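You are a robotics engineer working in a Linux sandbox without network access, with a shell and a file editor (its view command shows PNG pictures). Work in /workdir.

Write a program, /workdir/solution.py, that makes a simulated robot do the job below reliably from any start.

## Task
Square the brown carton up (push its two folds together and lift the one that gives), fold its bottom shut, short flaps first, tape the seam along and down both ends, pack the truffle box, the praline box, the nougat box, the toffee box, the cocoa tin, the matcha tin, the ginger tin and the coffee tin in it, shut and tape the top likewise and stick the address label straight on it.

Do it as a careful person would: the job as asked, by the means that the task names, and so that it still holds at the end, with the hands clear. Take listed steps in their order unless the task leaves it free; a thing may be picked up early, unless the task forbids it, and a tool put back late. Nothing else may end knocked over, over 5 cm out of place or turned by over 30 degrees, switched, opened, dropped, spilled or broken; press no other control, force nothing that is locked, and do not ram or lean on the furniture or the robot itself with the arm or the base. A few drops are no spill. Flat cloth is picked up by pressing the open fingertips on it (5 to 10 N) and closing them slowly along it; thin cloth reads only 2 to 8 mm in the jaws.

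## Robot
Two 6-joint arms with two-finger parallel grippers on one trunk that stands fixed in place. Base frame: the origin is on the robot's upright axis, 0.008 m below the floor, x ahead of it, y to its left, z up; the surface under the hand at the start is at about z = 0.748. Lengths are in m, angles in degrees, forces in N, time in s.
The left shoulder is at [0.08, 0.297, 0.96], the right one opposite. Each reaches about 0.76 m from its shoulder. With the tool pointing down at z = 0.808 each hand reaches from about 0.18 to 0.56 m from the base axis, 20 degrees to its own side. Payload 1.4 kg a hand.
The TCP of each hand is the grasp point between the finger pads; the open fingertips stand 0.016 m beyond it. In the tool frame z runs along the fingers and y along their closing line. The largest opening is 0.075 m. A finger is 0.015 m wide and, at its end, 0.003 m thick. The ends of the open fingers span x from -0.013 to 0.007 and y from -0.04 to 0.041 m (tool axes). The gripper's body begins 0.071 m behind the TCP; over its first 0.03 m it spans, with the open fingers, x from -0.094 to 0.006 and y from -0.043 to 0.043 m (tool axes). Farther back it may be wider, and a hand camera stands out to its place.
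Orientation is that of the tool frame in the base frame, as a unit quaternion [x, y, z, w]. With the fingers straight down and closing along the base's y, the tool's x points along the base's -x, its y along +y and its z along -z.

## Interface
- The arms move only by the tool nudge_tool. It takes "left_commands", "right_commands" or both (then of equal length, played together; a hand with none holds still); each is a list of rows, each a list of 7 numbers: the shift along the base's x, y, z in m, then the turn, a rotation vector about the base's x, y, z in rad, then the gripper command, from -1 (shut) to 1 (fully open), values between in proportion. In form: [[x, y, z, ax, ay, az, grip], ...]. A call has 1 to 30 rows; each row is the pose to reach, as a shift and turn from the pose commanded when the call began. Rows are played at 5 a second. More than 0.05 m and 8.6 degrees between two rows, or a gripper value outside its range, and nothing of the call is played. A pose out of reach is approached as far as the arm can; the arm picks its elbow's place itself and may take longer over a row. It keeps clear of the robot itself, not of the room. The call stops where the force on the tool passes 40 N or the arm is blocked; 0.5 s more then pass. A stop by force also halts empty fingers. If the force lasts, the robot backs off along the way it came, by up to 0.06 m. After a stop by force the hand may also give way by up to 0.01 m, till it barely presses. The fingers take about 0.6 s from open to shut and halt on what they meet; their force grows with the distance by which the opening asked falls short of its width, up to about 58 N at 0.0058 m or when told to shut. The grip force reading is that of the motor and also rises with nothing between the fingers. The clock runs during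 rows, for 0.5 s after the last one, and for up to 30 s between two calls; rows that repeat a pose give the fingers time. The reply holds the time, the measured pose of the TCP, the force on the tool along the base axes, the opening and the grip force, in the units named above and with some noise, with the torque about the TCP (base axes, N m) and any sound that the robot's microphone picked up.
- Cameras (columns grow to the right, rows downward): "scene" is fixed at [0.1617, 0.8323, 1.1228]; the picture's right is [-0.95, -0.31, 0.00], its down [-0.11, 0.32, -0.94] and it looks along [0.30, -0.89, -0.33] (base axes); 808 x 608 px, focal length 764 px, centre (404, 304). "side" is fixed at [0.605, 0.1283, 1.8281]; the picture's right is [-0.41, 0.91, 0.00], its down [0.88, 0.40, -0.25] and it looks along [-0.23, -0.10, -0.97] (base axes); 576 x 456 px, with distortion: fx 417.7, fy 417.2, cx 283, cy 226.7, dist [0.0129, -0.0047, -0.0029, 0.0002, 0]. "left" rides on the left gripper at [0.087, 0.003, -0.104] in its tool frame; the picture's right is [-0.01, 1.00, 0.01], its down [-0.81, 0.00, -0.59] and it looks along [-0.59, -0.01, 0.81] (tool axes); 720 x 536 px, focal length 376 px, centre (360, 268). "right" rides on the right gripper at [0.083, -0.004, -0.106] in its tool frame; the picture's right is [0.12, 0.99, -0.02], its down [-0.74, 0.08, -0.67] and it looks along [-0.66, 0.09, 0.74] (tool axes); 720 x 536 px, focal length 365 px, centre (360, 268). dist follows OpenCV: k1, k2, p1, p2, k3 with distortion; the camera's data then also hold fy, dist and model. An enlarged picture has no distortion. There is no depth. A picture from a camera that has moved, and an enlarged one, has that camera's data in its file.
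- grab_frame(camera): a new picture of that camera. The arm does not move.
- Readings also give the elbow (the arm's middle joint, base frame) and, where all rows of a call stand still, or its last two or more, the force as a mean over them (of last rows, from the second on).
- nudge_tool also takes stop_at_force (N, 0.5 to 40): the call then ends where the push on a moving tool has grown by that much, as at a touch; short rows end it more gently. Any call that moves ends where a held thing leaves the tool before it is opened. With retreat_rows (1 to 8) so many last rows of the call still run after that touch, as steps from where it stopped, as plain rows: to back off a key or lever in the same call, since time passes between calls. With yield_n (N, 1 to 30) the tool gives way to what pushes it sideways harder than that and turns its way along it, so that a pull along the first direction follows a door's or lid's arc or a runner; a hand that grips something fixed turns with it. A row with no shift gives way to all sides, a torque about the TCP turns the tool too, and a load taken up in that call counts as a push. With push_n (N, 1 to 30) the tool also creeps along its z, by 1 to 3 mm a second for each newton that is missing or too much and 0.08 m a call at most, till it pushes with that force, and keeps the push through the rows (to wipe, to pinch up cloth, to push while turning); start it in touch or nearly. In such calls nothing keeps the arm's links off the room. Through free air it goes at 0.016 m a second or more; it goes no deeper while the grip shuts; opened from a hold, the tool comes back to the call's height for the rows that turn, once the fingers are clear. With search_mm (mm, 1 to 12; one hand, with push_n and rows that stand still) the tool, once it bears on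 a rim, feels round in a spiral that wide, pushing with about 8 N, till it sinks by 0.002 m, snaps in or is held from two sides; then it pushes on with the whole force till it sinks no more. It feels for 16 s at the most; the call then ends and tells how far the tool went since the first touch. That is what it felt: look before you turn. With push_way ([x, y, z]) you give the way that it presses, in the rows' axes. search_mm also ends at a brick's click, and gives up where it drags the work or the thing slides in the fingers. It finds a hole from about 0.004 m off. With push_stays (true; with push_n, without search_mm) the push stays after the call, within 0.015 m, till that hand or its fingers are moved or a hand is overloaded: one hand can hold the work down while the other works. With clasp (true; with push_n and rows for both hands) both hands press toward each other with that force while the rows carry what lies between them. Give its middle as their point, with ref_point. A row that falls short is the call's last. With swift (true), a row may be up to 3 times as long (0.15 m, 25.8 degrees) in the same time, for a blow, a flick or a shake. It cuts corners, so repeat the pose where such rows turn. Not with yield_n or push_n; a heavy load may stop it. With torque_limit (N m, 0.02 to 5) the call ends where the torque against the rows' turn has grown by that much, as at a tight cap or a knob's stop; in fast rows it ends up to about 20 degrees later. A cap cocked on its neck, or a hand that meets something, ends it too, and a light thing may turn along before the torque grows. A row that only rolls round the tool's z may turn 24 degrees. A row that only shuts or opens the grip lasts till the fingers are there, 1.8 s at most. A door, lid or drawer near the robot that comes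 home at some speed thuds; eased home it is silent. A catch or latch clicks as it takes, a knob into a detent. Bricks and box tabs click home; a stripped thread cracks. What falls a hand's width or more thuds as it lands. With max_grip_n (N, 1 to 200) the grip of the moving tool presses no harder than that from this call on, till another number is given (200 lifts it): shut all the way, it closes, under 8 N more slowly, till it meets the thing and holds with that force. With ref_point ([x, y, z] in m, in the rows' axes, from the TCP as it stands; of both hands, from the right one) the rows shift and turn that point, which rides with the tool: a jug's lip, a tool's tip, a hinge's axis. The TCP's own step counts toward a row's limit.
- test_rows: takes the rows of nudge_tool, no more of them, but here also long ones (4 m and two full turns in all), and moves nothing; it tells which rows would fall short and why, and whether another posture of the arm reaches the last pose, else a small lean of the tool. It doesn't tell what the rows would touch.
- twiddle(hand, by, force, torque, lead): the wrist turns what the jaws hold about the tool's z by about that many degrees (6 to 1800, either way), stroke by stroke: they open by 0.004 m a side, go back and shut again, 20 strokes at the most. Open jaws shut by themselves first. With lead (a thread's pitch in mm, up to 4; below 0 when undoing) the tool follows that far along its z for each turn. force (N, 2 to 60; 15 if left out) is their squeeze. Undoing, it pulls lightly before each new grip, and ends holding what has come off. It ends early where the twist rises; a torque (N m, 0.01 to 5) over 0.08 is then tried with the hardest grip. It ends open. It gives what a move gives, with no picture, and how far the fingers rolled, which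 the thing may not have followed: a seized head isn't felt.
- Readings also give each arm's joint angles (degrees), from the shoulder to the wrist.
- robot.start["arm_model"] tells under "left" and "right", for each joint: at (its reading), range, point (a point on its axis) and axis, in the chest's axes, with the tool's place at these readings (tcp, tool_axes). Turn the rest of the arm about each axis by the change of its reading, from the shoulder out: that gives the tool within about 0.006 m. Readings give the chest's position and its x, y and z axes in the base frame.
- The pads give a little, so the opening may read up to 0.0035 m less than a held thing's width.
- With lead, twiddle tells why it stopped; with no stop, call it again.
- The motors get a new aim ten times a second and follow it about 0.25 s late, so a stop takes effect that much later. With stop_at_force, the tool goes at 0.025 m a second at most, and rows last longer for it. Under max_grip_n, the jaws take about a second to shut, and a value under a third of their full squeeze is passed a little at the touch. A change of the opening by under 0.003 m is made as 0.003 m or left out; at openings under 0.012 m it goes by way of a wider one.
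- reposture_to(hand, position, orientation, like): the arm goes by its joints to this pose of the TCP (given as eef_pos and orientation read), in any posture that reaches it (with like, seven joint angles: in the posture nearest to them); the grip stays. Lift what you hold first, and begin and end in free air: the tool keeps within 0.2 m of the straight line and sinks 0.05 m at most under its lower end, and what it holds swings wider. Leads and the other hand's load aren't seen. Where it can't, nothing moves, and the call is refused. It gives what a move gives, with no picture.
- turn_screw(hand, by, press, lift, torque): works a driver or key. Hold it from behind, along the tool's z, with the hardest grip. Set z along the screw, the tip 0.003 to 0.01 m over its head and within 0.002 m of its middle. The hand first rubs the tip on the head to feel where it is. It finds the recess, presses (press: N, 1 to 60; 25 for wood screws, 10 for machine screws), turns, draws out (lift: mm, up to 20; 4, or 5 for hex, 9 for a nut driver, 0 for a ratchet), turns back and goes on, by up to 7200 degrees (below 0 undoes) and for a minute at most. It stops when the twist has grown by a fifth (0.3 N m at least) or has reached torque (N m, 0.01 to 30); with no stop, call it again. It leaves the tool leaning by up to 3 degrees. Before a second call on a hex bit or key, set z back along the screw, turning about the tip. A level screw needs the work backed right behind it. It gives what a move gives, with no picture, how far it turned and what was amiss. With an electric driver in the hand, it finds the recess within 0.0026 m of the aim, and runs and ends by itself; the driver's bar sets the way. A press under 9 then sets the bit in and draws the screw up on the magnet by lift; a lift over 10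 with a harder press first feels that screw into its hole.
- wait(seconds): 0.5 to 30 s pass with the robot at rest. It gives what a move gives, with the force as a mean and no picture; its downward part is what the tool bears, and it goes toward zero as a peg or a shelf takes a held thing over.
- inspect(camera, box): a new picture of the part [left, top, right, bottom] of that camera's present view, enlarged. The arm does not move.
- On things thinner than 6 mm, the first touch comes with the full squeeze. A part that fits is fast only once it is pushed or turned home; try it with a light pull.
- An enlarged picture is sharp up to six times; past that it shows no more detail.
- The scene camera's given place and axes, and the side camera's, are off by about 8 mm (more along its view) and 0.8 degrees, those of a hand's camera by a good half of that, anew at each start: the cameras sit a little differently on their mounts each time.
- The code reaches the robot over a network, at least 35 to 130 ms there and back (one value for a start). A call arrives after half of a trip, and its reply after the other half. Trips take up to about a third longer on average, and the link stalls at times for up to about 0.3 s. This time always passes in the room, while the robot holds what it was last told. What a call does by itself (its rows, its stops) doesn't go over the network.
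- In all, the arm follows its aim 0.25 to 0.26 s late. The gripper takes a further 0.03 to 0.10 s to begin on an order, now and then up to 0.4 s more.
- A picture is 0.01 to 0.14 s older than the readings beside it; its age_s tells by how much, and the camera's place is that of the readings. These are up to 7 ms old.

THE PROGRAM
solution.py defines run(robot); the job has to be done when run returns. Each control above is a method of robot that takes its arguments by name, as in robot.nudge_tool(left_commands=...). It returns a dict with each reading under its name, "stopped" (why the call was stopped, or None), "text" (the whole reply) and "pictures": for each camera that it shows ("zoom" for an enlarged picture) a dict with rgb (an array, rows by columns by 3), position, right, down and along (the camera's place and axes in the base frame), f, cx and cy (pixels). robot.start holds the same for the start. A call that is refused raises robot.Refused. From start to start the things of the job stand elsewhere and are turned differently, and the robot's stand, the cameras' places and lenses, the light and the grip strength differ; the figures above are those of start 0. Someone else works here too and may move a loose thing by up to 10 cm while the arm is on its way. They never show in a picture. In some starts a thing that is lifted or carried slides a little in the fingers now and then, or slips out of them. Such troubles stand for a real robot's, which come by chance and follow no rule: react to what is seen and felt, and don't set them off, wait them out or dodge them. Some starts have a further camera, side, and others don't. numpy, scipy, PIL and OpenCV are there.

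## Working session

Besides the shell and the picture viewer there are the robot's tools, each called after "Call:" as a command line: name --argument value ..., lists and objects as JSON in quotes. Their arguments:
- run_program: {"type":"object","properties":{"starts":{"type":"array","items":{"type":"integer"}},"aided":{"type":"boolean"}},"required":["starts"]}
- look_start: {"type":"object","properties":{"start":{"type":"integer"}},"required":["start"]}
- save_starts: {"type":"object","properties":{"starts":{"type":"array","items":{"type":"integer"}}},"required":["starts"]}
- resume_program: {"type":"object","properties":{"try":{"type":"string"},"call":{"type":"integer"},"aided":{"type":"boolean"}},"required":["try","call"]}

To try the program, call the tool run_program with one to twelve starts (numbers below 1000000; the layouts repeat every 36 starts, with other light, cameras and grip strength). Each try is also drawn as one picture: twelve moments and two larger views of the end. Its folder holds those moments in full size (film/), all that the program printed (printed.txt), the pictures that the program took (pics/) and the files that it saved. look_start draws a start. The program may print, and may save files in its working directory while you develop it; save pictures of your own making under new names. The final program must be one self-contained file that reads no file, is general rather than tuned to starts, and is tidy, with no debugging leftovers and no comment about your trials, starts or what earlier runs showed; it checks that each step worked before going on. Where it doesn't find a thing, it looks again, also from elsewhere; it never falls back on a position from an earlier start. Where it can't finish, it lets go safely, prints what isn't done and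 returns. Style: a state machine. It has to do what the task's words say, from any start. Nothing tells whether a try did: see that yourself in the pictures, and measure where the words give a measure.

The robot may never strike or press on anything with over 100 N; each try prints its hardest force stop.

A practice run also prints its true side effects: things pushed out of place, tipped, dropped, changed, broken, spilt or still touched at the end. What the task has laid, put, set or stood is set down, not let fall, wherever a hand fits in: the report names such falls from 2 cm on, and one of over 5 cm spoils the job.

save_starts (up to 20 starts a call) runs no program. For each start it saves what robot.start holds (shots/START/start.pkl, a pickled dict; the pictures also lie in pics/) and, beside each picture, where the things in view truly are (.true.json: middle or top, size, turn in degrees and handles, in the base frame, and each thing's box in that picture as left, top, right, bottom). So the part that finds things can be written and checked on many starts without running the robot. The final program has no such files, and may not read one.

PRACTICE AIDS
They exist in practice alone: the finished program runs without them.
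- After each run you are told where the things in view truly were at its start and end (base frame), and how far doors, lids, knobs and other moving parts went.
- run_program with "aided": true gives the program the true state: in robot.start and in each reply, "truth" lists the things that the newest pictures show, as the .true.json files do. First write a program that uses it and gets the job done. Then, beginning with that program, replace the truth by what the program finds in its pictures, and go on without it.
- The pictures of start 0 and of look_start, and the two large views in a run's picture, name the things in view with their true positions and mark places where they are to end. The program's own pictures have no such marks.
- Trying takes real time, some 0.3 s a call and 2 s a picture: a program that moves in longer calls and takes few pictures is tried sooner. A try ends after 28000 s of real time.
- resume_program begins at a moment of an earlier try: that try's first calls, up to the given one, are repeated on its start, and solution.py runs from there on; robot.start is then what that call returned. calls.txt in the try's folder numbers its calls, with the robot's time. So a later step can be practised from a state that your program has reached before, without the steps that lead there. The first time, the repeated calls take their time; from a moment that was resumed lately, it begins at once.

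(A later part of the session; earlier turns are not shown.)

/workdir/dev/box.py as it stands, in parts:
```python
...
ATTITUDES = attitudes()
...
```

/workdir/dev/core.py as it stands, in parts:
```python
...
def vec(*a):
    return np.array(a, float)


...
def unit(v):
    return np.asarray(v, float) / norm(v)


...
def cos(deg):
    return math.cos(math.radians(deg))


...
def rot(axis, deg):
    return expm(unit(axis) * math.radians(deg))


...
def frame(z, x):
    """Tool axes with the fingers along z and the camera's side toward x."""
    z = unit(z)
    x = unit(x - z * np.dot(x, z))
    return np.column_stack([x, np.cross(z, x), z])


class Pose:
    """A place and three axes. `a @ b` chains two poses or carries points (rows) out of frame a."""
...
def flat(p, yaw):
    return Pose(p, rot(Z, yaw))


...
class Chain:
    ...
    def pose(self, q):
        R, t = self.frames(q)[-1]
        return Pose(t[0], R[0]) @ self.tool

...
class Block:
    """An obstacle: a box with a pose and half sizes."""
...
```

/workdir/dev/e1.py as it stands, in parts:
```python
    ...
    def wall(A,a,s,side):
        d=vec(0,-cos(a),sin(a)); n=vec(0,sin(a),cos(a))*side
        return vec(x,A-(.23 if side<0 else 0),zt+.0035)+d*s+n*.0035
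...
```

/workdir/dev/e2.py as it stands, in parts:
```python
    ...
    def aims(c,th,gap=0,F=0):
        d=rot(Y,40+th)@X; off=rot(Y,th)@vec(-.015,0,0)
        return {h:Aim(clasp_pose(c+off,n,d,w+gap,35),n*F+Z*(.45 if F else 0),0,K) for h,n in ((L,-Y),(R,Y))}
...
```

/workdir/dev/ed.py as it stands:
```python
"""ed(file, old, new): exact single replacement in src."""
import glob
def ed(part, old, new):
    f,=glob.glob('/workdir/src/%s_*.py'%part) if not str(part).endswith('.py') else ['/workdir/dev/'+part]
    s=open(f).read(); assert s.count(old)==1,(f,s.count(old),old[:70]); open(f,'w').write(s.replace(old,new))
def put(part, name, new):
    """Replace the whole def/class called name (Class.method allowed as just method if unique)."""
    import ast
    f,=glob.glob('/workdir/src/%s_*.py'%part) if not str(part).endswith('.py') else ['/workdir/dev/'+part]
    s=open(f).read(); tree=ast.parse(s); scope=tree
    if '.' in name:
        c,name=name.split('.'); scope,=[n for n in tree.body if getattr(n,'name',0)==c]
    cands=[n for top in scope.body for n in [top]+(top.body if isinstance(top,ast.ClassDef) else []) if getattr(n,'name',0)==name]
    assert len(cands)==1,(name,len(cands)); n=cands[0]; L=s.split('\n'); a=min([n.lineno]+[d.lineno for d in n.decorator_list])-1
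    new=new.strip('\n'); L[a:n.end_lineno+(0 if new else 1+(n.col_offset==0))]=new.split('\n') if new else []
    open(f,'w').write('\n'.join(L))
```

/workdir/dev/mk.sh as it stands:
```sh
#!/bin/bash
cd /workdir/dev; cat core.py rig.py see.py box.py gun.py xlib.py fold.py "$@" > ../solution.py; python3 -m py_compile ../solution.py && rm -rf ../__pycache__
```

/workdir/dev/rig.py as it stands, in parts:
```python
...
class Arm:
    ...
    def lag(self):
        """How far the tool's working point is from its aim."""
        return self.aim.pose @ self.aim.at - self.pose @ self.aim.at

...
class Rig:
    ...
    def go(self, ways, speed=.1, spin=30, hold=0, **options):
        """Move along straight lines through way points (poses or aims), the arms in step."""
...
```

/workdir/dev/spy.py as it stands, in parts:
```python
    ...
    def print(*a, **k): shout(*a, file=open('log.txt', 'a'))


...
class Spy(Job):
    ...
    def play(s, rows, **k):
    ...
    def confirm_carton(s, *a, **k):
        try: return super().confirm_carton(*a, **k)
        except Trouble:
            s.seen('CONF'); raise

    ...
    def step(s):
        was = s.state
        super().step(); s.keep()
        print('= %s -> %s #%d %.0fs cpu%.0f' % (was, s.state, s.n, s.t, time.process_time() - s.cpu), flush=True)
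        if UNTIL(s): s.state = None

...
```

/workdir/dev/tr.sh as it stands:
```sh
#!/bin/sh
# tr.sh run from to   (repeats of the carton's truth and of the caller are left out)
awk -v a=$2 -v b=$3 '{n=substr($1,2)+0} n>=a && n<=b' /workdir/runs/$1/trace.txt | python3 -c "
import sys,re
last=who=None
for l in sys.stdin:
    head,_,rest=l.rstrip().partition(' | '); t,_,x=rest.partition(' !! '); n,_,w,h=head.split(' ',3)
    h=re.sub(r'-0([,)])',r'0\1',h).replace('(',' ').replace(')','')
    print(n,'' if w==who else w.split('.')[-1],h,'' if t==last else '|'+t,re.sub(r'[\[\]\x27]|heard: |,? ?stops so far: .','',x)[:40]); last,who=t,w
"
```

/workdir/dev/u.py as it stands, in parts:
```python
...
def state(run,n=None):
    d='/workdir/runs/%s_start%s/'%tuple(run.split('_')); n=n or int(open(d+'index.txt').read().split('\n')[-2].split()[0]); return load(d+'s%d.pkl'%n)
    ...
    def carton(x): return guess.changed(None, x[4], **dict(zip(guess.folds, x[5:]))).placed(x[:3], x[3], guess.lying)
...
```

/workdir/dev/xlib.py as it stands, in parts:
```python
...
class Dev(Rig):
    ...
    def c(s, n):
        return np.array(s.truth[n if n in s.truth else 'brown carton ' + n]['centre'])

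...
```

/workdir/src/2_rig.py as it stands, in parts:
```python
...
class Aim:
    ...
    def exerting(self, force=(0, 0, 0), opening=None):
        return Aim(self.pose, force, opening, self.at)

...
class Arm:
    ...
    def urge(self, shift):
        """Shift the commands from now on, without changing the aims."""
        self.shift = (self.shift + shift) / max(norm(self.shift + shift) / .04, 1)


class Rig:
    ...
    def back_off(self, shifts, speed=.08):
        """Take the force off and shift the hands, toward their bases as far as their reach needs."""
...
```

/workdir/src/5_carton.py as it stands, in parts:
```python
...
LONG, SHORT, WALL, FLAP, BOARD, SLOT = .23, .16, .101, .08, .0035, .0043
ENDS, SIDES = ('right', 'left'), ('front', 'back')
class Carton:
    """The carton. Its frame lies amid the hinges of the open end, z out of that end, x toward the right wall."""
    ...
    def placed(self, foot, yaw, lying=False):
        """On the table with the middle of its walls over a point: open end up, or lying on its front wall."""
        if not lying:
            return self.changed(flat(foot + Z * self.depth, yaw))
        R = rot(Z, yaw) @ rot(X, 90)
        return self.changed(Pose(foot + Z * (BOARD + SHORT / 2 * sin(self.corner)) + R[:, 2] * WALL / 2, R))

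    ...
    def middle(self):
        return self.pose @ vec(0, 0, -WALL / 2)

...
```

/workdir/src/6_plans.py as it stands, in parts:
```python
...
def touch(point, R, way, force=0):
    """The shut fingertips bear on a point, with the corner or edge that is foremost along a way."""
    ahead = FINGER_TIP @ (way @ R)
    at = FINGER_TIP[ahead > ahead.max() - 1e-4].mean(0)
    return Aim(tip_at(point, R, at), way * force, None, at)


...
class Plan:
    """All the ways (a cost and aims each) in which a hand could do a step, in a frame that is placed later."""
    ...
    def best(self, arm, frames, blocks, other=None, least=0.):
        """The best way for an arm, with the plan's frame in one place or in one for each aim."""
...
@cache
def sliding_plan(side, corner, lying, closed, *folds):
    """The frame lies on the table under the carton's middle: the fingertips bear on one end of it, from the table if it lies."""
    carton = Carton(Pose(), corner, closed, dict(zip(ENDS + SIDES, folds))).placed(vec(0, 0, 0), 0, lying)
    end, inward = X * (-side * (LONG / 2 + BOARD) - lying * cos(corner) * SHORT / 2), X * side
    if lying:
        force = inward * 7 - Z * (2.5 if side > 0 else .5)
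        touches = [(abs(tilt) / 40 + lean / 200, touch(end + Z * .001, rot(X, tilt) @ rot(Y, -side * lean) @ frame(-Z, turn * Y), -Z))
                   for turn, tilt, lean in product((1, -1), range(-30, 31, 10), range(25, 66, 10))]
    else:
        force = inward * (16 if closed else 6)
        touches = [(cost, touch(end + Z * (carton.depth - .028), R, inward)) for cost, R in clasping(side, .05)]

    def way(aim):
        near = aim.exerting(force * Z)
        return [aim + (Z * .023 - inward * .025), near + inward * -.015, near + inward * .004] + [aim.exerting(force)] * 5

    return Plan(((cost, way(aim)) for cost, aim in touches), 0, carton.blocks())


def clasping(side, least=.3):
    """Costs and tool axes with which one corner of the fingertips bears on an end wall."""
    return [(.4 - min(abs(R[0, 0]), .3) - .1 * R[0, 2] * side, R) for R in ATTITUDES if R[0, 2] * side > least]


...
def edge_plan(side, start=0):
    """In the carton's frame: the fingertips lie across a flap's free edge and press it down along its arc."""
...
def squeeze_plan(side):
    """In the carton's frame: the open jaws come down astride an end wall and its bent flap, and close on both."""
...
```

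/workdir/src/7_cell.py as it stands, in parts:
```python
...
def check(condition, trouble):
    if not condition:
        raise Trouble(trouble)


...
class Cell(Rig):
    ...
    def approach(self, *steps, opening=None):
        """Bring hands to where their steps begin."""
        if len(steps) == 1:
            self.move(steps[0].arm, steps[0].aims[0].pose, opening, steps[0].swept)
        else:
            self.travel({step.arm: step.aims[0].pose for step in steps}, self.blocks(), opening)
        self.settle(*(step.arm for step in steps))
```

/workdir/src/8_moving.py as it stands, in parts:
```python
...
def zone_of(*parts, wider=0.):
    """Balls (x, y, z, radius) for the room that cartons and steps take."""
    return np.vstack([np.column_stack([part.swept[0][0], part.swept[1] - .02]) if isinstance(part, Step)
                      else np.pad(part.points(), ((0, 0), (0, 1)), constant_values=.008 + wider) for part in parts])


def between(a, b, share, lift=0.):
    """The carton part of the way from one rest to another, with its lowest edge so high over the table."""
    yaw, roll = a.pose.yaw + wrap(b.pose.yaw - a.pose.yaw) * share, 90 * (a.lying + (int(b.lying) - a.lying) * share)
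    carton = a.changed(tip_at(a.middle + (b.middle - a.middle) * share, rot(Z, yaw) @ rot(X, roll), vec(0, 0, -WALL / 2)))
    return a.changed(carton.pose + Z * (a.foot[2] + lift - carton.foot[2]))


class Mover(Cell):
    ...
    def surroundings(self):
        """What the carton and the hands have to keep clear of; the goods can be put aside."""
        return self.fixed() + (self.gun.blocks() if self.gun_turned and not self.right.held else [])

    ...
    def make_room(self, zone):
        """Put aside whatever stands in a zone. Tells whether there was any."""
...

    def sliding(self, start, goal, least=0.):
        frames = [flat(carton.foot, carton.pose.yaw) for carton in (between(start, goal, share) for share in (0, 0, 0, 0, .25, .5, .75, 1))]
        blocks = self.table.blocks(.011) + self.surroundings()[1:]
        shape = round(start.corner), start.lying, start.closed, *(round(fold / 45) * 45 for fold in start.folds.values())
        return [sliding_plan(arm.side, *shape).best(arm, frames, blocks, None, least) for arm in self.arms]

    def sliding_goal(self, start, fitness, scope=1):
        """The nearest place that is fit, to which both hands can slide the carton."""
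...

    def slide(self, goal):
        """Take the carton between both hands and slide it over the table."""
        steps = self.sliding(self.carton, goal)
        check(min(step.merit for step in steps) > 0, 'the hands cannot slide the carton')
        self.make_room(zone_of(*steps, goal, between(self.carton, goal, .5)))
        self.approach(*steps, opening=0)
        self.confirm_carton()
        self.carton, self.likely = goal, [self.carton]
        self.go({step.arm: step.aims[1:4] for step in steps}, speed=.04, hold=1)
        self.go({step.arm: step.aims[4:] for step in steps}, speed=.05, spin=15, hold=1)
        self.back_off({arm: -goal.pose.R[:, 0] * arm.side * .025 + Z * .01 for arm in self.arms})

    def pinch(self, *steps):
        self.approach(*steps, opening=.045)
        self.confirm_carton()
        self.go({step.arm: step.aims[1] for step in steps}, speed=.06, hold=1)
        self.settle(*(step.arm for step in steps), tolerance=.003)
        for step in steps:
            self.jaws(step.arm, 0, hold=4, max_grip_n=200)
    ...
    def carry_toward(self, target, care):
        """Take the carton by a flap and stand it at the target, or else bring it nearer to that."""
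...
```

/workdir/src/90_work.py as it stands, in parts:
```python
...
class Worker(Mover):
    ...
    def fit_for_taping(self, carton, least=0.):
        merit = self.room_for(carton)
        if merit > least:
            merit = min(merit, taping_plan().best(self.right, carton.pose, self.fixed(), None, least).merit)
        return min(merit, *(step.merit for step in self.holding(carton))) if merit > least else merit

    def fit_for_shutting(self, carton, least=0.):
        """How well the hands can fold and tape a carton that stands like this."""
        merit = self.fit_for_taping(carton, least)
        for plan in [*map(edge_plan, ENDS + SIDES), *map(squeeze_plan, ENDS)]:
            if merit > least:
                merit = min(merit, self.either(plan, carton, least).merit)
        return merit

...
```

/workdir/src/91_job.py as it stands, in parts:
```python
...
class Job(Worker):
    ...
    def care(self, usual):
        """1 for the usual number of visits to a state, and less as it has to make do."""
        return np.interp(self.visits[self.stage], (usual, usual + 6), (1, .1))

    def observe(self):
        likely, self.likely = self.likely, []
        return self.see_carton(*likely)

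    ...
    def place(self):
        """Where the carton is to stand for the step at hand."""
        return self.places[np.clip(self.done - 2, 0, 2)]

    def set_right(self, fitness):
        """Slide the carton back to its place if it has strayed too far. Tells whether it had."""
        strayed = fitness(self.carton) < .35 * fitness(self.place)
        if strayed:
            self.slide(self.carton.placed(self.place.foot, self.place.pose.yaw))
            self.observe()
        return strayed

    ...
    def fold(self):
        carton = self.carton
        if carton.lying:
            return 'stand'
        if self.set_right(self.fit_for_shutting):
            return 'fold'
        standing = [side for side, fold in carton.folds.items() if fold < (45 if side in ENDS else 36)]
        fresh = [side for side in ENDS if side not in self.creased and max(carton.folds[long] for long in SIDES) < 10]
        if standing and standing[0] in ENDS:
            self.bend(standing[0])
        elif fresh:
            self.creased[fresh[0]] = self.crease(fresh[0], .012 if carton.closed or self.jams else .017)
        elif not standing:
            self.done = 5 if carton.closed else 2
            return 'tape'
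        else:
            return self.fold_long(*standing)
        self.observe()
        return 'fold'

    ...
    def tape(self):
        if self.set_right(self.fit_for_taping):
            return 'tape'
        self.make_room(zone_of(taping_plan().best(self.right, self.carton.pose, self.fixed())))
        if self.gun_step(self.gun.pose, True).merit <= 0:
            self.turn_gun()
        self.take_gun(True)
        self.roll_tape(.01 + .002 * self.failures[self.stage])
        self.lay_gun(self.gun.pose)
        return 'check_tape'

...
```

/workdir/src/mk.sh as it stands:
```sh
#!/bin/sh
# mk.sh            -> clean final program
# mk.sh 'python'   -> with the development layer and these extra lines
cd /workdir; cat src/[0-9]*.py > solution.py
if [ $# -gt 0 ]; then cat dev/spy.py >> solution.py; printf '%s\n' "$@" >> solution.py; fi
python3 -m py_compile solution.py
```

```bash
cd /workdir && grep places runs/102_start{36,41,47}/log.txt | uniq | cut -c10-90; for a in "36 836 862" "41 800 827" "47 814 837"; do set -- $a; dev/tr.sh 102_start$1 $2 $3 | grep -v travel | cut -c1-105; echo; done; dev/q <<'E'
from u import *
for run,n in (('102_36',849),('102_41',799),('102_47',813)):
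    j=state(run,n); c=j.carton; st=j.sliding(c,c.placed(j.place.foot,j.place.pose.yaw))
    print(run,'fit %.2f place %.2f'%(j.fit_for_shutting(c),j.fit_for_shutting(j.place)),[('%.2f'%s.merit,(c.pose.R.T@s.aims[3].pose.R[:,2]).round(2),(c.pose.R.T@s.aims[3].pose.R[:,0]).round(2)) for s in st])
E
```

```text
start36/log.txt:  places ['(430,-130)-46', '(415,50)-120', '(430,-160)-53']
start41/log.txt:  places ['(430,-130)-46', '(415,50)-120', '(460,-100)-44']
start41/log.txt:  places ['(430,-130)-46', '(415,50)-120', '(475,-130)-44']
start47/log.txt:  places ['(445,-145)-46', '(430,50)-120', '(475,-130)-44']
#837 settle l 351,-55,92 e -1,0,-3 F 1,1,-1 w0 r 535,-293,95 e 0,0,-1 F 2,0,1 w0  
#838  l 351,-55,94 e -1,1,0 F 1,0,-2 w0  
#842 slide l 380,-77,82 e 5,-3,6 F -6,10,1 w0 r 505,-260,75 e -7,8,-1 F 8,-10,-1 w0 |T(442,-169,52) y-54 
#843  l 370,-66,82 e 11,-1,6 F -5,8,-5 w0 r 494,-249,75 e -8,5,-1 F 6,-11,0 w0 |T(436,-166,52) y-56 t90 c
#844 back_off l 343,-46,85 e -1,0,-1 F 2,-1,-2 w0 r 515,-274,87 e -1,1,1 F -5,4,1 w0 |T(435,-165,52) y-56
#851 settle l 340,-43,91 e -1,1,-3 F 1,0,0 w0 r 518,-287,97 e 2,-1,1 F 1,-1,0 w0  
#852  l 340,-43,96 e -1,0,1 F 0,0,0 w0  
#856 slide l 369,-68,85 e 6,-4,9 F -6,9,-1 w0 r 489,-253,78 e -6,7,2 F 7,-8,1 w0 |T(428,-160,52) y-56 t90
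#857  l 369,-67,85 e 11,-2,9 F -6,9,-1 w0 r 494,-249,78 e -7,6,2 F 7,-10,0 w0  
#858 back_off l 343,-46,86 e 0,-1,0 F 1,-1,-2 w0 r 517,-275,88 e 1,0,2 F -5,4,0 w0  

#801 settle l 413,23,88 e -1,0,-2 F 0,0,0 w0 r 605,-206,91 e -1,2,-4 F 2,-1,0 w0  
#802  r 606,-210,96 e 0,-2,1 F -3,1,0 w0  
#806 slide l 434,-7,81 e 3,-5,5 F -8,11,1 w0 r 574,-178,76 e -7,7,1 F 7,-10,0 w0 |T(503,-92,52) y-50 t90 
#807  l 401,-38,79 e 12,9,4 F -9,12,-1 w0 r 553,-211,73 e -7,1,-2 F 3,-8,1 w0 |T(502,-93,52) y-52 t90 c88
#808 back_off l 373,-30,80 e 1,1,-5 F 1,-3,-3 w0 r 559,-235,86 e 1,-2,1 F -6,2,2 w0  
#815 settle l 417,20,88 e 0,-1,-1 F 1,0,-1 w0 r 603,-215,90 e -1,0,-4 F -3,2,0 w0  
#816  r 603,-215,89 e -1,1,-5 F 3,0,0 w0  
#817  r 604,-216,93 e 0,-1,-2 F -6,3,2 w0  
#821 slide l 437,-10,81 e 3,-6,6 F -9,11,-4 w0 r 572,-184,75 e -8,7,0 F 1,-10,-1 w0 |T(503,-93,52) y-52 t
#822  l 405,-37,85 e 15,10,10 F -9,12,2 w0 r 554,-212,76 e -7,0,1 F 5,-9,0 w0 |T(501,-93,52) y-54 t90 c88
#823 back_off l 372,-28,82 e 0,2,-3 F 2,-2,-3 w0 r 559,-233,91 e 0,-1,5 F -10,5,2 w0  

#815 settle l 406,-15,90 e -2,1,-1 F -1,1,1 w0 r 603,-245,98 e 0,0,0 F -3,2,0 w0  
#816  l 408,-18,91 e 0,-2,0 F 0,0,1 w0  
#820 slide l 424,-49,79 e 1,-7,5 F -8,10,0 w0 r 573,-217,73 e -4,6,-1 F 10,-12,-1 w0 |T(500,-131,52) y-52
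#821  l 405,-45,84 e 15,2,9 F -5,8,-4 w0 r 554,-211,72 e -6,1,-3 F 4,-6,1 w0 |T(491,-128,52) y-52 t90 c88
#822 back_off l 372,-30,81 e 0,0,-4 F 2,-2,-2 w0 r 568,-230,82 e -1,1,-3 F -2,1,-1 w0  
#828 settle l 398,-4,90 e -1,1,-1 F 0,1,1 w0 r 585,-241,96 e 0,0,-2 F -3,1,0 w0  
#832 slide l 415,-36,81 e 2,-4,6 F -7,11,-1 w0 r 553,-212,72 e -7,7,-2 F 7,-9,-1 w0 |T(486,-123,52) y-55 
#833  l 404,-44,91 e 15,3,16 F -8,10,0 w0 r 553,-211,69 e -7,1,-6 F 9,-10,-1 w0  
#834 back_off l 372,-28,82 e 0,2,-3 F 1,-1,-2 w0 r 568,-231,81 e -1,0,-4 F -6,4,1 w0  

102_36 fit -1.00 place 0.53 [('0.99', array([ 0.91, -0.32, -0.26]), array([-0.41, -0.66, -0.63])), ('0.94', array([-0.49,  0.72, -0.5 ]), array([-0.87, -0.4 ,  0.29]))]
102_41 fit -1.00 place 0.61 [('0.99', array([ 0.86,  0.06, -0.5 ]), array([-0.5 ,  0.04, -0.86])), ('0.89', array([-0.49,  0.72, -0.5 ]), array([-0.84, -0.23,  0.49]))]
102_47 fit 0.09 place 0.61 [('0.99', array([ 0.86,  0.06, -0.5 ]), array([-0.38,  0.73, -0.56])), ('0.78', array([-0.5 ,  0.83, -0.26]), array([-0.8 , -0.56, -0.23]))]
```

```bash
cd /workdir && for r in 101_start38 102_start39 102_start45 102_start50; do echo -- $r; n=$(grep -m1 "check_tape -> label" runs/$r/log.txt | grep -o "#[0-9]*" | tr -d '#'); (awk -v a=$n '{n=substr($1,2)+0} n>=a && /\.slide /' runs/$r/trace.txt | cut -d'|' -f1 | cut -d' ' -f1,4-; awk -v a=$n '{n=substr($1,2)+0} n>=a && / see /' runs/$r/log.txt | awk '{print $1,$4,$5}') | sort -k1.2n; done
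```

```text
-- 101_start38
#1023 (516,-128,54) y-44
#1031 l(437,-46,80) e(6,-1,4) F(-8,9,3) w0 r(593,-205,73) e(-7,6,-3) F(8,-8,-1) w0 
#1032 l(476,2,79) e(-12,-12,2) F(-8,11,-0) w0 r(549,-204,72) e(-3,10,-5) F(6,-14,-2) w0 
#1037 (512,-101,54) y-71
#1077 (512,-99,53) y-71
#1081 (512,-99,53) y-71
#1087 l(475,6,78) e(1,-7,2) F(-4,11,-0) w0 r(543,-202,72) e(-7,9,-3) F(6,-14,-0) w0 
#1088 l(480,36,77) e(-2,-6,1) F(-6,10,-1) w0 r(546,-173,73) e(-12,9,-3) F(2,-12,1) w0 
#1093 (514,-69,54) y-72
-- 102_start39
#844 (501,-129,53) y-47
#852 l(422,-50,84) e(1,-8,9) F(-9,10,1) w0 r(573,-211,76) e(-8,6,1) F(7,-11,-1) w0 
#853 l(511,68,77) e(-14,-10,2) F(-7,14,-0) w0 r(510,-152,75) e(-5,6,-0) F(0,-14,-1) w0 
#858 (512,-40,53) y-91
#904 (513,-38,54) y-91
-- 102_start45
#907 (481,-131,53) y-48
#914 l(402,-51,86) e(-0,-9,11) F(-9,10,-1) w0 r(554,-213,75) e(-6,6,-1) F(10,-11,0) w0 
#915 l(426,63,83) e(-11,-9,7) F(-0,11,0) w0 r(361,-146,76) e(-1,6,0) F(-3,-13,0) w0 
#920 (400,-35,53) y-108
#962 (400,-32,53) y-108
-- 102_start50
#929 (486,-126,53) y-45
#936 l(412,-45,78) e(9,-4,2) F(-6,8,-2) w0 r(564,-205,78) e(-5,6,3) F(6,-6,0) w0 
#937 l(322,101,74) e(5,-4,-2) F(-10,6,-5) w0 r(472,-61,79) e(-11,3,3) F(13,-11,-3) w0 
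#942 (394,19,53) y-46
#948 l(320,102,80) e(8,-2,4) F(-8,9,-1) w0 r(469,-62,73) e(-6,4,-2) F(8,-8,-0) w0 
#949 l(342,118,80) e(-0,-5,5) F(-8,11,0) w0 r(450,-78,74) e(-7,6,-1) F(9,-12,2) w0 
#954 (395,21,52) y-60
#998 (395,23,52) y-60
```

```bash
cd /workdir && dev/q <<'E'
from ed import *
ed(6,'''        touches = [(cost, touch(end + Z * (carton.depth - .028), R, inward)) for cost, R in clasping(side, .05)]''','''        height = .04 if closed and min(folds) < 90 else carton.depth - .028
        touches = [(cost, touch(end + Z * height, R, inward)) for cost, R in clasping(side, .05)]''')
E
src/mk.sh "def UNTIL(job): return job.n>835" "RESUME=799"; dev/q <<'E'
from u import *
for run,n in (('102_36',849),('102_41',799),('102_47',813)):
    j=state(run,n); c=j.carton; st=j.sliding(c,c.placed(j.place.foot,j.place.pose.yaw))
    print(run,[('%.2f'%s.merit,s.aims and (c.pose.R.T@s.aims[3].pose.R[:,2]).round(2)) for s in st])
E
```

```text
102_36 [('0.99', array([ 0.86,  0.06, -0.5 ])), ('0.84', array([-0.48,  0.52, -0.71]))]
102_41 [('0.99', array([ 0.86,  0.06, -0.5 ])), ('0.85', array([-0.49,  0.72, -0.5 ]))]
102_47 [('0.99', array([ 0.86,  0.06, -0.5 ])), ('0.46', array([-0.26,  0.66, -0.71]))]
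```

Call:
resume_program --try "102_start41" --call 799 --aided true

```text
start 41: the program ran to its end; ended at 1393 s after 39 calls; force stops 0; side effects: none; picture: runs/103_start41/film.png
truly, at the start (base frame, m): brown carton middle [0.413, 0.124, 0.743], turned -80.0 degrees; truffle box middle [0.667, 0.134, 0.759], turned -105.0 degrees; brown carton inside top [0.369, 0.117, 0.824], turned -80.0 degrees; praline box middle [0.439, 0.347, 0.759], turned 172.0 degrees; nougat box middle [0.626, 0.333, 0.759], turned -166.0 degrees; toffee box middle [0.535, 0.306, 0.759], turned 132.0 degrees; cocoa tin middle [0.518, 0.44, 0.759], turned -21.0 degrees; matcha tin middle [0.344, 0.298, 0.759], turned -44.0 degrees; ginger tin middle [0.368, 0.441, 0.759], turned -100.0 degrees; coffee tin middle [0.568, 0.549, 0.759], turned -145.0 degrees; address label middle [0.431, -0.444, 0.816], turned -85.0 degrees; brown carton back bottom flap middle [0.35, -0.049, 0.752], turned to 0.0 degrees (shut 90.0, open 0.0); brown carton front bottom flap middle [0.323, 0.109, 0.743], turned to 0.0 degrees (shut 90.0, open 0.0); brown carton right bottom flap middle [0.36, -0.083, 0.746], turned to -0.0 degrees (shut 90.0, open 0.0); brown carton left bottom flap middle [0.321, 0.144, 0.749], turned to 0.0 degrees (shut 90.0, open 0.0); brown carton back wall middle [0.44, -0.033, 0.752], turned to 178.0 degrees (shut 90.0, open 0.0)
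truly, at the end (base frame, m): brown carton middle [0.438, -0.172, 0.793], turned 130.0 degrees; truffle box middle [0.56, -0.103, 0.765], turned -139.0 degrees; brown carton inside top [0.501, -0.12, 0.749], turned 130.0 degrees; praline box middle [0.442, -0.138, 0.765], turned -140.0 degrees; nougat box middle [0.528, -0.065, 0.765], turned -49.0 degrees; toffee box middle [0.474, -0.176, 0.765], turned 40.0 degrees; cocoa tin middle [0.474, -0.148, 0.801], turned -25.0 degrees; matcha tin middle [0.536, -0.094, 0.801], turned -112.0 degrees; ginger tin middle [0.488, -0.1, 0.765], turned 29.0 degrees; coffee tin middle [0.517, -0.14, 0.766], turned 162.0 degrees; address label middle [0.431, -0.444, 0.816], turned -85.0 degrees; brown carton front top flap middle [0.46, -0.154, 0.873], turned to 44.4 degrees (shut 90.0, open 0.0); brown carton left top flap middle [0.547, -0.177, 0.841], turned to 88.4 degrees (shut 90.0, open 0.0); brown carton right top flap middle [0.451, -0.059, 0.836], turned to 96.4 degrees (shut 90.0, open 0.0); brown carton right wall middle [0.425, -0.028, 0.793], turned to 88.2 degrees (shut 90.0, open 0.0); brown carton back top flap middle [0.538, -0.083, 0.872], turned to 46.0 degrees (shut 90.0, open 0.0)
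truly, parts that move: brown carton back bottom flap turns from 90 (shut) to 0 (open) degrees: 0 at the start, -17.3 to 90.3 on the way, 90 at the end; brown carton front bottom flap turns from 90 (shut) to 0 (open) degrees: 0 at the start, -1.4 to 90.3 on the way, 90 at the end; brown carton right bottom flap turns from 90 (shut) to 0 (open) degrees: -0 at the start, -0.1 to 154.1 on the way, 89.7 at the end; brown carton left bottom flap turns from 90 (shut) to 0 (open) degrees: 0 at the start, -0.2 to 163.2 on the way, 89.7 at the end; brown carton back wall turns from 90 (shut) to 0 (open) degrees: 178 at the start, 86 to 178 on the way, 91.8 at the end; brown carton right wall turns from 90 (shut) to 0 (open) degrees: 2 at the start, 2 to 128.6 on the way, 88.2 at the end; brown carton right top flap turns from 90 (shut) to 0 (open) degrees: -0 at the start, -0.1 to 164.2 on the way, 96.4 at the end; brown carton left wall turns from 90 (shut) to 0 (open) degrees: 2 at the start, 2 to 135 on the way, 88.2 at the end
done 4 {('pack', 3, 2): 1} 838
```

```bash
cd /workdir && d=$(ls runs | tail -1); echo $d; grep " see \|: " runs/$d/log.txt | cut -c1-110; dev/tr.sh $d 800 830 | grep -v "travel\|settle" | cut -c1-105 | head -12
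```

```text
103_start41
  #812 see 1.21 (506,-102,53) y-50 UP c90 f93/93/45/48 | T(503,-96,52) y-50 t90 c88 f88/96/44/46?
  #825 see 1.24 (487,-118,53) y-50 UP c90 f93/93/45/48 | T(493,-104,52) y-50 t90 c88 f88/96/44/46?
  #838 see 1.24 (487,-120,53) y-50 UP c90 f93/93/45/48 | T(493,-105,52) y-50 t90 c88 f88/96/44/46?
Not done: folding its top, taping its top, sticking the label on, putting the tape gun back.
#802  l 407,17,51 e -1,0,-2 F -1,1,-1 w0 r 607,-210,60 e 1,-1,1 F -3,1,1 w0  
#806 slide l 432,-7,45 e 2,-5,7 F -9,12,1 w0 r 574,-177,38 e -8,7,0 F 2,-7,-1 w0 |T(503,-92,52) y-50 t90 
#807  l 406,-38,44 e 16,9,5 F -6,10,0 w0 r 559,-214,39 e -1,-1,0 F 3,-9,1 w0 |T(503,-96,52) y-50 t90 c88 
#808 back_off l 373,-31,46 e 1,0,-3 F 2,-2,-1 w0 r 562,-233,52 e 4,-1,3 F -6,2,1 w0  
#815  l 407,8,54 e 0,0,1 F 1,-1,-1 w0  
#819 slide l 432,-15,46 e 3,-4,8 F -10,11,1 w0 r 574,-185,34 e -8,8,-5 F 10,-10,0 w0  
#820  l 404,-47,48 e 14,1,10 F -8,8,2 w0 r 559,-207,32 e -1,5,-6 F 3,-4,2 w0 |T(495,-107,52) y-50 t90 c88
#821 back_off l 373,-28,47 e 1,2,-1 F 1,-1,-2 w0 r 570,-233,46 e 1,-1,-2 F -7,3,2 w0  
#828  l 387,-9,54 e -1,0,0 F 1,0,-3 w0 r 588,-233,59 e 0,-1,0 F -2,1,0 w0  
```

```bash
cd /workdir && dev/q <<'E'
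from ed import *
put(6,'sliding_plan','''@cache
def sliding_plan(side, across, corner, lying, closed, *folds):
    """The frame lies on the table under the carton's middle.

    The shut fingertips bear on one end of a lying carton, from the table. The open jaws come astride a corner of a standing one.
    """
    carton = Carton(Pose(), corner, closed, dict(zip(ENDS + SIDES, folds))).placed(vec(0, 0, 0), 0, lying)
    if lying:
        opening, inward, point = 0, X * side, vec(-side * (LONG / 2 + BOARD) - cos(corner) * SHORT / 2, 0, .001)
        force = inward * 7 - Z * (2.5 if side > 0 else .5)
    else:
        opening, inward, point = .04, unit(vec(side, -across, 0)), vec(-side * (LONG / 2 + BOARD), across * (SHORT / 2 + BOARD), 0)
        force, point = unit(point) * (-10 if closed else -6), point + Z * (carton.depth - .03)

    def way(turn, tilt, lean):
        beside = np.cross(Z, inward)
        R = rot(inward, tilt) @ rot(beside, -lean) @ frame(-Z, turn * (beside if lying else inward))
        aim = touch(point + inward * opening / 2 * cos(tilt), R, -Z if lying else inward)
        near = aim.exerting(force * Z)
        return [aim + (Z * .023 - inward * (.025 + opening / 4)), near + inward * -.015, near + inward * .004] + [aim.exerting(force)] * 5

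    tilts = range(-30, 31, 10) if lying else range(-50, 51, 10)
    return Plan(((abs(tilt) / (40 if lying else 160) + lean / 200, way(turn, tilt, lean))
                 for turn, tilt, lean in product((1, -1), tilts, range(25, 66, 10))), opening, carton.blocks())
''')
put(8,'Mover.sliding','''    def sliding(self, start, goal, least=0.):
        frames = [flat(carton.foot, carton.pose.yaw) for carton in (between(start, goal, share) for share in (0, 0, 0, 0, .25, .5, .75, 1))]
        blocks = self.table.blocks(.011) + self.surroundings()[1:]
        shape = round(start.corner), start.lying, start.closed, *(round(fold / 45) * 45 for fold in start.folds.values())
        return max(([sliding_plan(arm.side, arm.side * across, *shape).best(arm, frames, blocks, None, least) for arm in self.arms]
                    for across in ((0,) if start.lying else (1, -1))), key=lambda steps: min(step.merit for step in steps))
''')
put(8,'Mover.slide','''    def slide(self, goal):
        """Take the carton between both hands and slide it over the table."""
        steps = self.sliding(self.carton, goal)
        check(min(step.merit for step in steps) > 0, 'the hands cannot slide the carton')
        self.make_room(zone_of(*steps, goal, between(self.carton, goal, .5)))
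        self.approach(*steps, opening=0 if goal.lying else .04)
        self.confirm_carton()
        self.carton, self.likely = goal, [self.carton]
        self.go({step.arm: step.aims[1:4] for step in steps}, speed=.04, hold=1)
        self.go({step.arm: step.aims[4:] for step in steps}, speed=.05, spin=15, hold=1)
        inward = {arm: unit(arm.aim.force * (1, 1, 0)) for arm in self.arms}
        for _ in range(0 if goal.lying else 2):
            give = np.mean([arm.lag() @ inward[arm] for arm in self.arms])
            for arm in self.arms:
                arm.urge((arm.lag() - inward[arm] * give) * (.8, .8, 0))
            self.play({arm: [arm.aim] * 2 for arm in self.arms})
        self.back_off({arm: Z * .01 - inward[arm] * (.025 if goal.lying else .035) for arm in self.arms})
''')
ed(90,'''        """How well the hands can fold and tape a carton that stands like this."""
        merit = self.fit_for_taping(carton, least)
        for plan in [*map(edge_plan, ENDS + SIDES), *map(squeeze_plan, ENDS)]:''','''        """How well the hands can fold what is left to fold of a carton that stands like this, and tape it."""
        merit, folds = self.fit_for_taping(carton, least), carton.folds
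        for plan in [edge_plan(side) for side in folds if folds[side] < 36] + [squeeze_plan(side) for side in ENDS if folds[side] < 80]:''')
put(91,'Job.set_right','''    def set_right(self, fitness, care):
        """Bring the carton back to its place if it has strayed too far: by a long flap while one stands. Tells whether it had."""
        carton, place = self.carton, self.place
        if fitness(carton) > .35 * care * fitness(place):
            return False
        if min(carton.folds[side] for side in SIDES) < 20:
            self.carry_toward(place, care)
        else:
            self.slide(carton.placed(place.foot, place.pose.yaw))
        self.observe()
        return True
''')
ed(91,'self.set_right(self.fit_for_shutting)','self.set_right(self.fit_for_shutting, self.care(9))')
ed(91,'self.set_right(self.fit_for_taping)','self.set_right(self.fit_for_taping, self.care(1))')
E
grep -n "clasping" src/*.py; grep -n "@cache" -A1 src/6_plans.py | grep -c "@cache"; grep -n -B3 "^def sliding_plan" src/6_plans.py; grep -n "def pinch_plan" -A18 src/6_plans.py; grep -n "def facing" -A8 src/5_carton.py
src/mk.sh "def UNTIL(job): return job.n>815" "RESUME=799"; dev/q <<'E'
from u import *
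for run,n in (('102_36',849),('102_41',799),('102_47',813)):
    j=state(run,n); c=j.carton; st=j.sliding(c,c.placed(j.place.foot,j.place.pose.yaw))
    print(run,'%.2f'%j.fit_for_shutting(c),[('%.2f'%s.merit,s.aims and (c.pose.R.T@s.aims[3].pose.R[:,2]).round(2)) for s in st])
E
```

```text
src/6_plans.py:159:def clasping(side, least=.3):
src/6_plans.py:284:    return Plan(((cost, [touch(wall, R, X * side)] * 7) for cost, R in clasping(side)), 0, [Block(Pose(), (LONG / 2 + BOARD, .2, .2))])
18
131-
132-
133-@cache
134:def sliding_plan(side, across, corner, lying, closed, *folds):
165:def pinch_plan(side, corner, leads):
166-    """In the carton's frame: the jaws come over a flap's free edge, then hold it, bent outward by each of the leads."""
167-    carton = Carton(corner=corner)
168-    hinge, half = carton.hinge(side)
169-
170-    def way(turn, slant, off, share):
171-        poses = [hinge @ Pose((BOARD / 2, off, .057), rot(Y, lead * share) @ rot(X, slant) @ frame(-Z, turn * Y)) for lead in leads]
172-        return [Aim(pose) for pose in [poses[0].back(.05 / cos(slant) ** .5), *poses]]
173-
174-    ways = ((abs(slant) / 400 + abs(off) * 3 + abs(share - 1) / 5, way(turn, slant, off, share)) for turn, slant, off, share in product(
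175-        (1, -1), range(-60, 61, 12), np.linspace(-.4, .4, 5) * half, (.5, 1, 1.4) if any(leads) else (1,)))
176-    return Plan(ways, .04, carton.blocks([side]) + [Block(hinge @ Pose((BOARD / 2, 0, .03)), (0, half, .03))])
177-
178-
179-@cache
180-def edge_plan(side, start=0):
181-    """In the carton's frame: the fingertips lie across a flap's free edge and press it down along its arc."""
182-    carton = Carton(folds=dict.fromkeys(ENDS, 95 * (side in SIDES)) | {'front': 45 * (side == 'back')})
183-    hinge, half = carton.hinge(side)
27:    def facing(self, yaw):
28-        """The same standing carton, with its walls named so that its frame is turned about this far."""
29-        if abs(wrap(self.pose.yaw - yaw)) < 90:
30-            return self
31-        return self.changed(self.pose @ flat((0, 0, 0), 180), **dict(zip(ENDS[::-1] + SIDES[::-1], self.folds.values())))
32-
33-    @property
34-    def lying(self):
35-        return self.pose.R[2, 2] < .7
102_36 -1.00 [('0.69', array([ 0.64, -0.64, -0.42])), ('0.80', array([-0.5 ,  0.5 , -0.71]))]
102_41 -1.00 [('0.69', array([ 0.64, -0.64, -0.42])), ('0.66', array([-0.3 ,  0.3 , -0.91]))]
102_47 0.09 [('0.69', array([ 0.64, -0.64, -0.42])), ('0.77', array([-0.41,  0.41, -0.82]))]
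```

```bash
cd /workdir && dev/q <<'E'
from ed import *
ed(6,'''def clasping(side, least=.3):
    """Costs and tool axes with which one corner of the fingertips bears on an end wall."""
    return [(.4 - min(abs(R[0, 0]), .3) - .1 * R[0, 2] * side, R) for R in ATTITUDES if R[0, 2] * side > least]


''','')
ed(6,'''    return Plan(((cost, [touch(wall, R, X * side)] * 7) for cost, R in clasping(side)), 0, [Block(Pose(), (LONG / 2 + BOARD, .2, .2))])''',
'''    ways = ((.4 - min(abs(R[0, 0]), .3) - .1 * R[0, 2] * side, [touch(wall, R, X * side)] * 7) for R in ATTITUDES if R[0, 2] * side > .3)
    return Plan(ways, 0, [Block(Pose(), (LONG / 2 + BOARD, .2, .2))])''')
E
src/mk.sh "def UNTIL(job): return job.n>805" "RESUME=799"
```

```text
(no output)
```

Call:
resume_program --try "102_start41" --call 799 --aided true

```text
start 41: the program ran to its end; ended at 1350 s after 18 calls; force stops 0; side effects: none; picture: runs/104_start41/film.png
truly, at the start (base frame, m): brown carton middle [0.413, 0.124, 0.743], turned -80.0 degrees; truffle box middle [0.667, 0.134, 0.759], turned -105.0 degrees; brown carton inside top [0.369, 0.117, 0.824], turned -80.0 degrees; praline box middle [0.439, 0.347, 0.759], turned 172.0 degrees; nougat box middle [0.626, 0.333, 0.759], turned -166.0 degrees; toffee box middle [0.535, 0.306, 0.759], turned 132.0 degrees; cocoa tin middle [0.518, 0.44, 0.759], turned -21.0 degrees; matcha tin middle [0.344, 0.298, 0.759], turned -44.0 degrees; ginger tin middle [0.368, 0.441, 0.759], turned -100.0 degrees; coffee tin middle [0.568, 0.549, 0.759], turned -145.0 degrees; address label middle [0.431, -0.444, 0.816], turned -85.0 degrees; brown carton back bottom flap middle [0.35, -0.049, 0.752], turned to 0.0 degrees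 (shut 90.0, open 0.0); brown carton front bottom flap middle [0.323, 0.109, 0.743], turned to 0.0 degrees (shut 90.0, open 0.0); brown carton right bottom flap middle [0.36, -0.083, 0.746], turned to -0.0 degrees (shut 90.0, open 0.0); brown carton left bottom flap middle [0.321, 0.144, 0.749], turned to 0.0 degrees (shut 90.0, open 0.0); brown carton back wall middle [0.44, -0.033, 0.752], turned to 178.0 degrees (shut 90.0, open 0.0)
truly, at the end (base frame, m): brown carton middle [0.436, -0.19, 0.793], turned 136.0 degrees; praline box middle [0.436, -0.155, 0.765], turned -133.0 degrees; toffee box middle [0.472, -0.19, 0.765], turned 47.0 degrees; cocoa tin middle [0.468, -0.162, 0.801], turned -19.0 degrees; matcha tin middle [0.524, -0.102, 0.801], turned -105.0 degrees; ginger tin middle [0.477, -0.113, 0.765], turned 35.0 degrees; coffee tin middle [0.511, -0.149, 0.766], turned 168.0 degrees; address label middle [0.431, -0.444, 0.816], turned -85.0 degrees; brown carton front top flap middle [0.456, -0.169, 0.873], turned to 44.5 degrees (shut 90.0, open 0.0); brown carton left top flap middle [0.545, -0.183, 0.841], turned to 88.3 degrees (shut 90.0, open 0.0); brown carton back top flap middle [0.526, -0.09, 0.872], turned to 46.1 degrees (shut 90.0, open 0.0); brown carton right top flap middle [0.437, -0.076, 0.836], turned to 96.5 degrees (shut 90.0, open 0.0); brown carton right wall middle [0.407, -0.048, 0.793], turned to 88.3 degrees (shut 90.0, open 0.0); brown carton left wall middle [0.575, -0.21, 0.793], turned to 88.3 degrees (shut 90.0, open 0.0); brown carton front bottom flap middle [0.464, -0.161, 0.743], turned to 90.0 degrees (shut 90.0, open 0.0); brown carton back wall middle [0.546, -0.069, 0.793], turned to 91.7 degrees (shut 90.0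, open 0.0)
truly, parts that move: brown carton back bottom flap turns from 90 (shut) to 0 (open) degrees: 0 at the start, 0 to 90 on the way, 90 at the end; brown carton front bottom flap turns from 90 (shut) to 0 (open) degrees: 0 at the start, 0 to 90 on the way, 90 at the end; brown carton right bottom flap turns from 90 (shut) to 0 (open) degrees: -0 at the start, -0 to 89.7 on the way, 89.7 at the end; brown carton left bottom flap turns from 90 (shut) to 0 (open) degrees: 0 at the start, 0 to 89.7 on the way, 89.7 at the end; brown carton back wall turns from 90 (shut) to 0 (open) degrees: 178 at the start, 91.7 to 178 on the way, 91.7 at the end; brown carton right top flap turns from 90 (shut) to 0 (open) degrees: 96.6 at the start, 96.5 to 96.6 on the way, 96.5 at the end; brown carton right wall turns from 90 (shut) to 0 (open) degrees: 88.2 at the start, 88.2 to 88.3 on the way, 88.3 at the end; brown carton front top flap turns from 90 (shut) to 0 (open) degrees: 44.6 at the start, 44.5 to 44.6 on the way, 44.5 at the end
done 4 {('pack', 3, 2): 1} 817
```

```bash
cd /workdir && d=$(ls runs | tail -1); echo $d; grep " see \|: " runs/$d/log.txt | cut -c1-110; dev/tr.sh $d 800 830 | grep -v "travel\|settle" | cut -c1-105 | head -12
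```

```text
104_start41
  !! 812 slide.back_off None ['stopped in row 6 (right hand): the held thing left the tool; the commanded pose
  #817 see 1.24 (479,-131,53) y-44 UP c90 f93/93/46/48 | T(475,-130,52) y-44 t90 c88 f88/96/44/46
Not done: folding its top, taping its top, sticking the label on, putting the tape gun back.
#805 slide l 490,25,75 e -2,-6,2 F -5,7,0 w39 r 519,-212,76 e 0,6,3 F 3,-8,0 w40 |T(505,-93,52) y-50 t90 
#806  l 451,-11,76 e 3,-4,3 F 0,9,0 w39 r 505,-244,75 e 3,8,2 F 0,-5,0 w41 |T(478,-127,52) y-44 t90 c88 f
#807  l 450,-12,76 e 2,-5,3 F 0,9,1 w39 r 505,-245,75 e 3,7,2 F 4,-7,0 w41 |T(477,-128,52) y-44 t90 c88 f
#808  l 449,-14,76 e 1,-6,3 F 0,8,0 w39 r 503,-247,75 e 1,5,2 F 7,-7,1 w41 |T(476,-130,52) y-44 t90 c88 f
#812 back_off l 440,23,81 e -2,-4,-2 F 1,-1,-1 w39 r 503,-291,82 e -6,-4,-1 F -7,2,0 w40 |T(475,-130,52) 
```

```bash
cd /workdir && ls src dev && wc -l src/*.py && ls runs | tail -20
```

```text
dev:
box.py
cal.pkl
cal0.pkl
cal6.pkl
core.py
crop.py
dr.sh
dry.py
e1.py
e10.py
e11.py
e12.py
e13.py
e14.py
e15.py
e16.py
e17.py
e18.py
e19.py
e2.py
e20.py
e21.py
e22.py
e23.py
e24.py
e25.py
e3.py
e4.py
e5.py
e6.py
e7.py
e8.py
e9.py
ed.py
fmap.py
fold.py
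folds.sh
grid.py
gun.py
hull.py
lay.py
layouts.pkl
lg.sh
mk.sh
mkset.py
old
q
rig.py
scan.py
scanr.sh
see.py
set0.pkl
set1.pkl
spy.py
t1.py
t10.py
t11.py
t12.py
t2.py
t3.py
t4.py
t5.py
t6.py
t7.py
t8.py
t9.py
tr.sh
u.py
v.sh
xlib.py

src:
1_core.py
2_rig.py
3_see.py
4_things.py
5_carton.py
6_plans.py
7_cell.py
8_moving.py
90_work.py
91_job.py
mk.sh
   314 src/1_core.py
   281 src/2_rig.py
   297 src/3_see.py
   189 src/4_things.py
    85 src/5_carton.py
   353 src/6_plans.py
   228 src/7_cell.py
   349 src/8_moving.py
   490 src/90_work.py
   288 src/91_job.py
  2874 total
100_start39
100_start40
100_start41
100_start45
100_start47
100_start50
100_start51
101_start38
102_start36
102_start37
102_start39
102_start40
102_start41
102_start42
102_start45
102_start47
102_start50
102_start51
103_start41
104_start41
```

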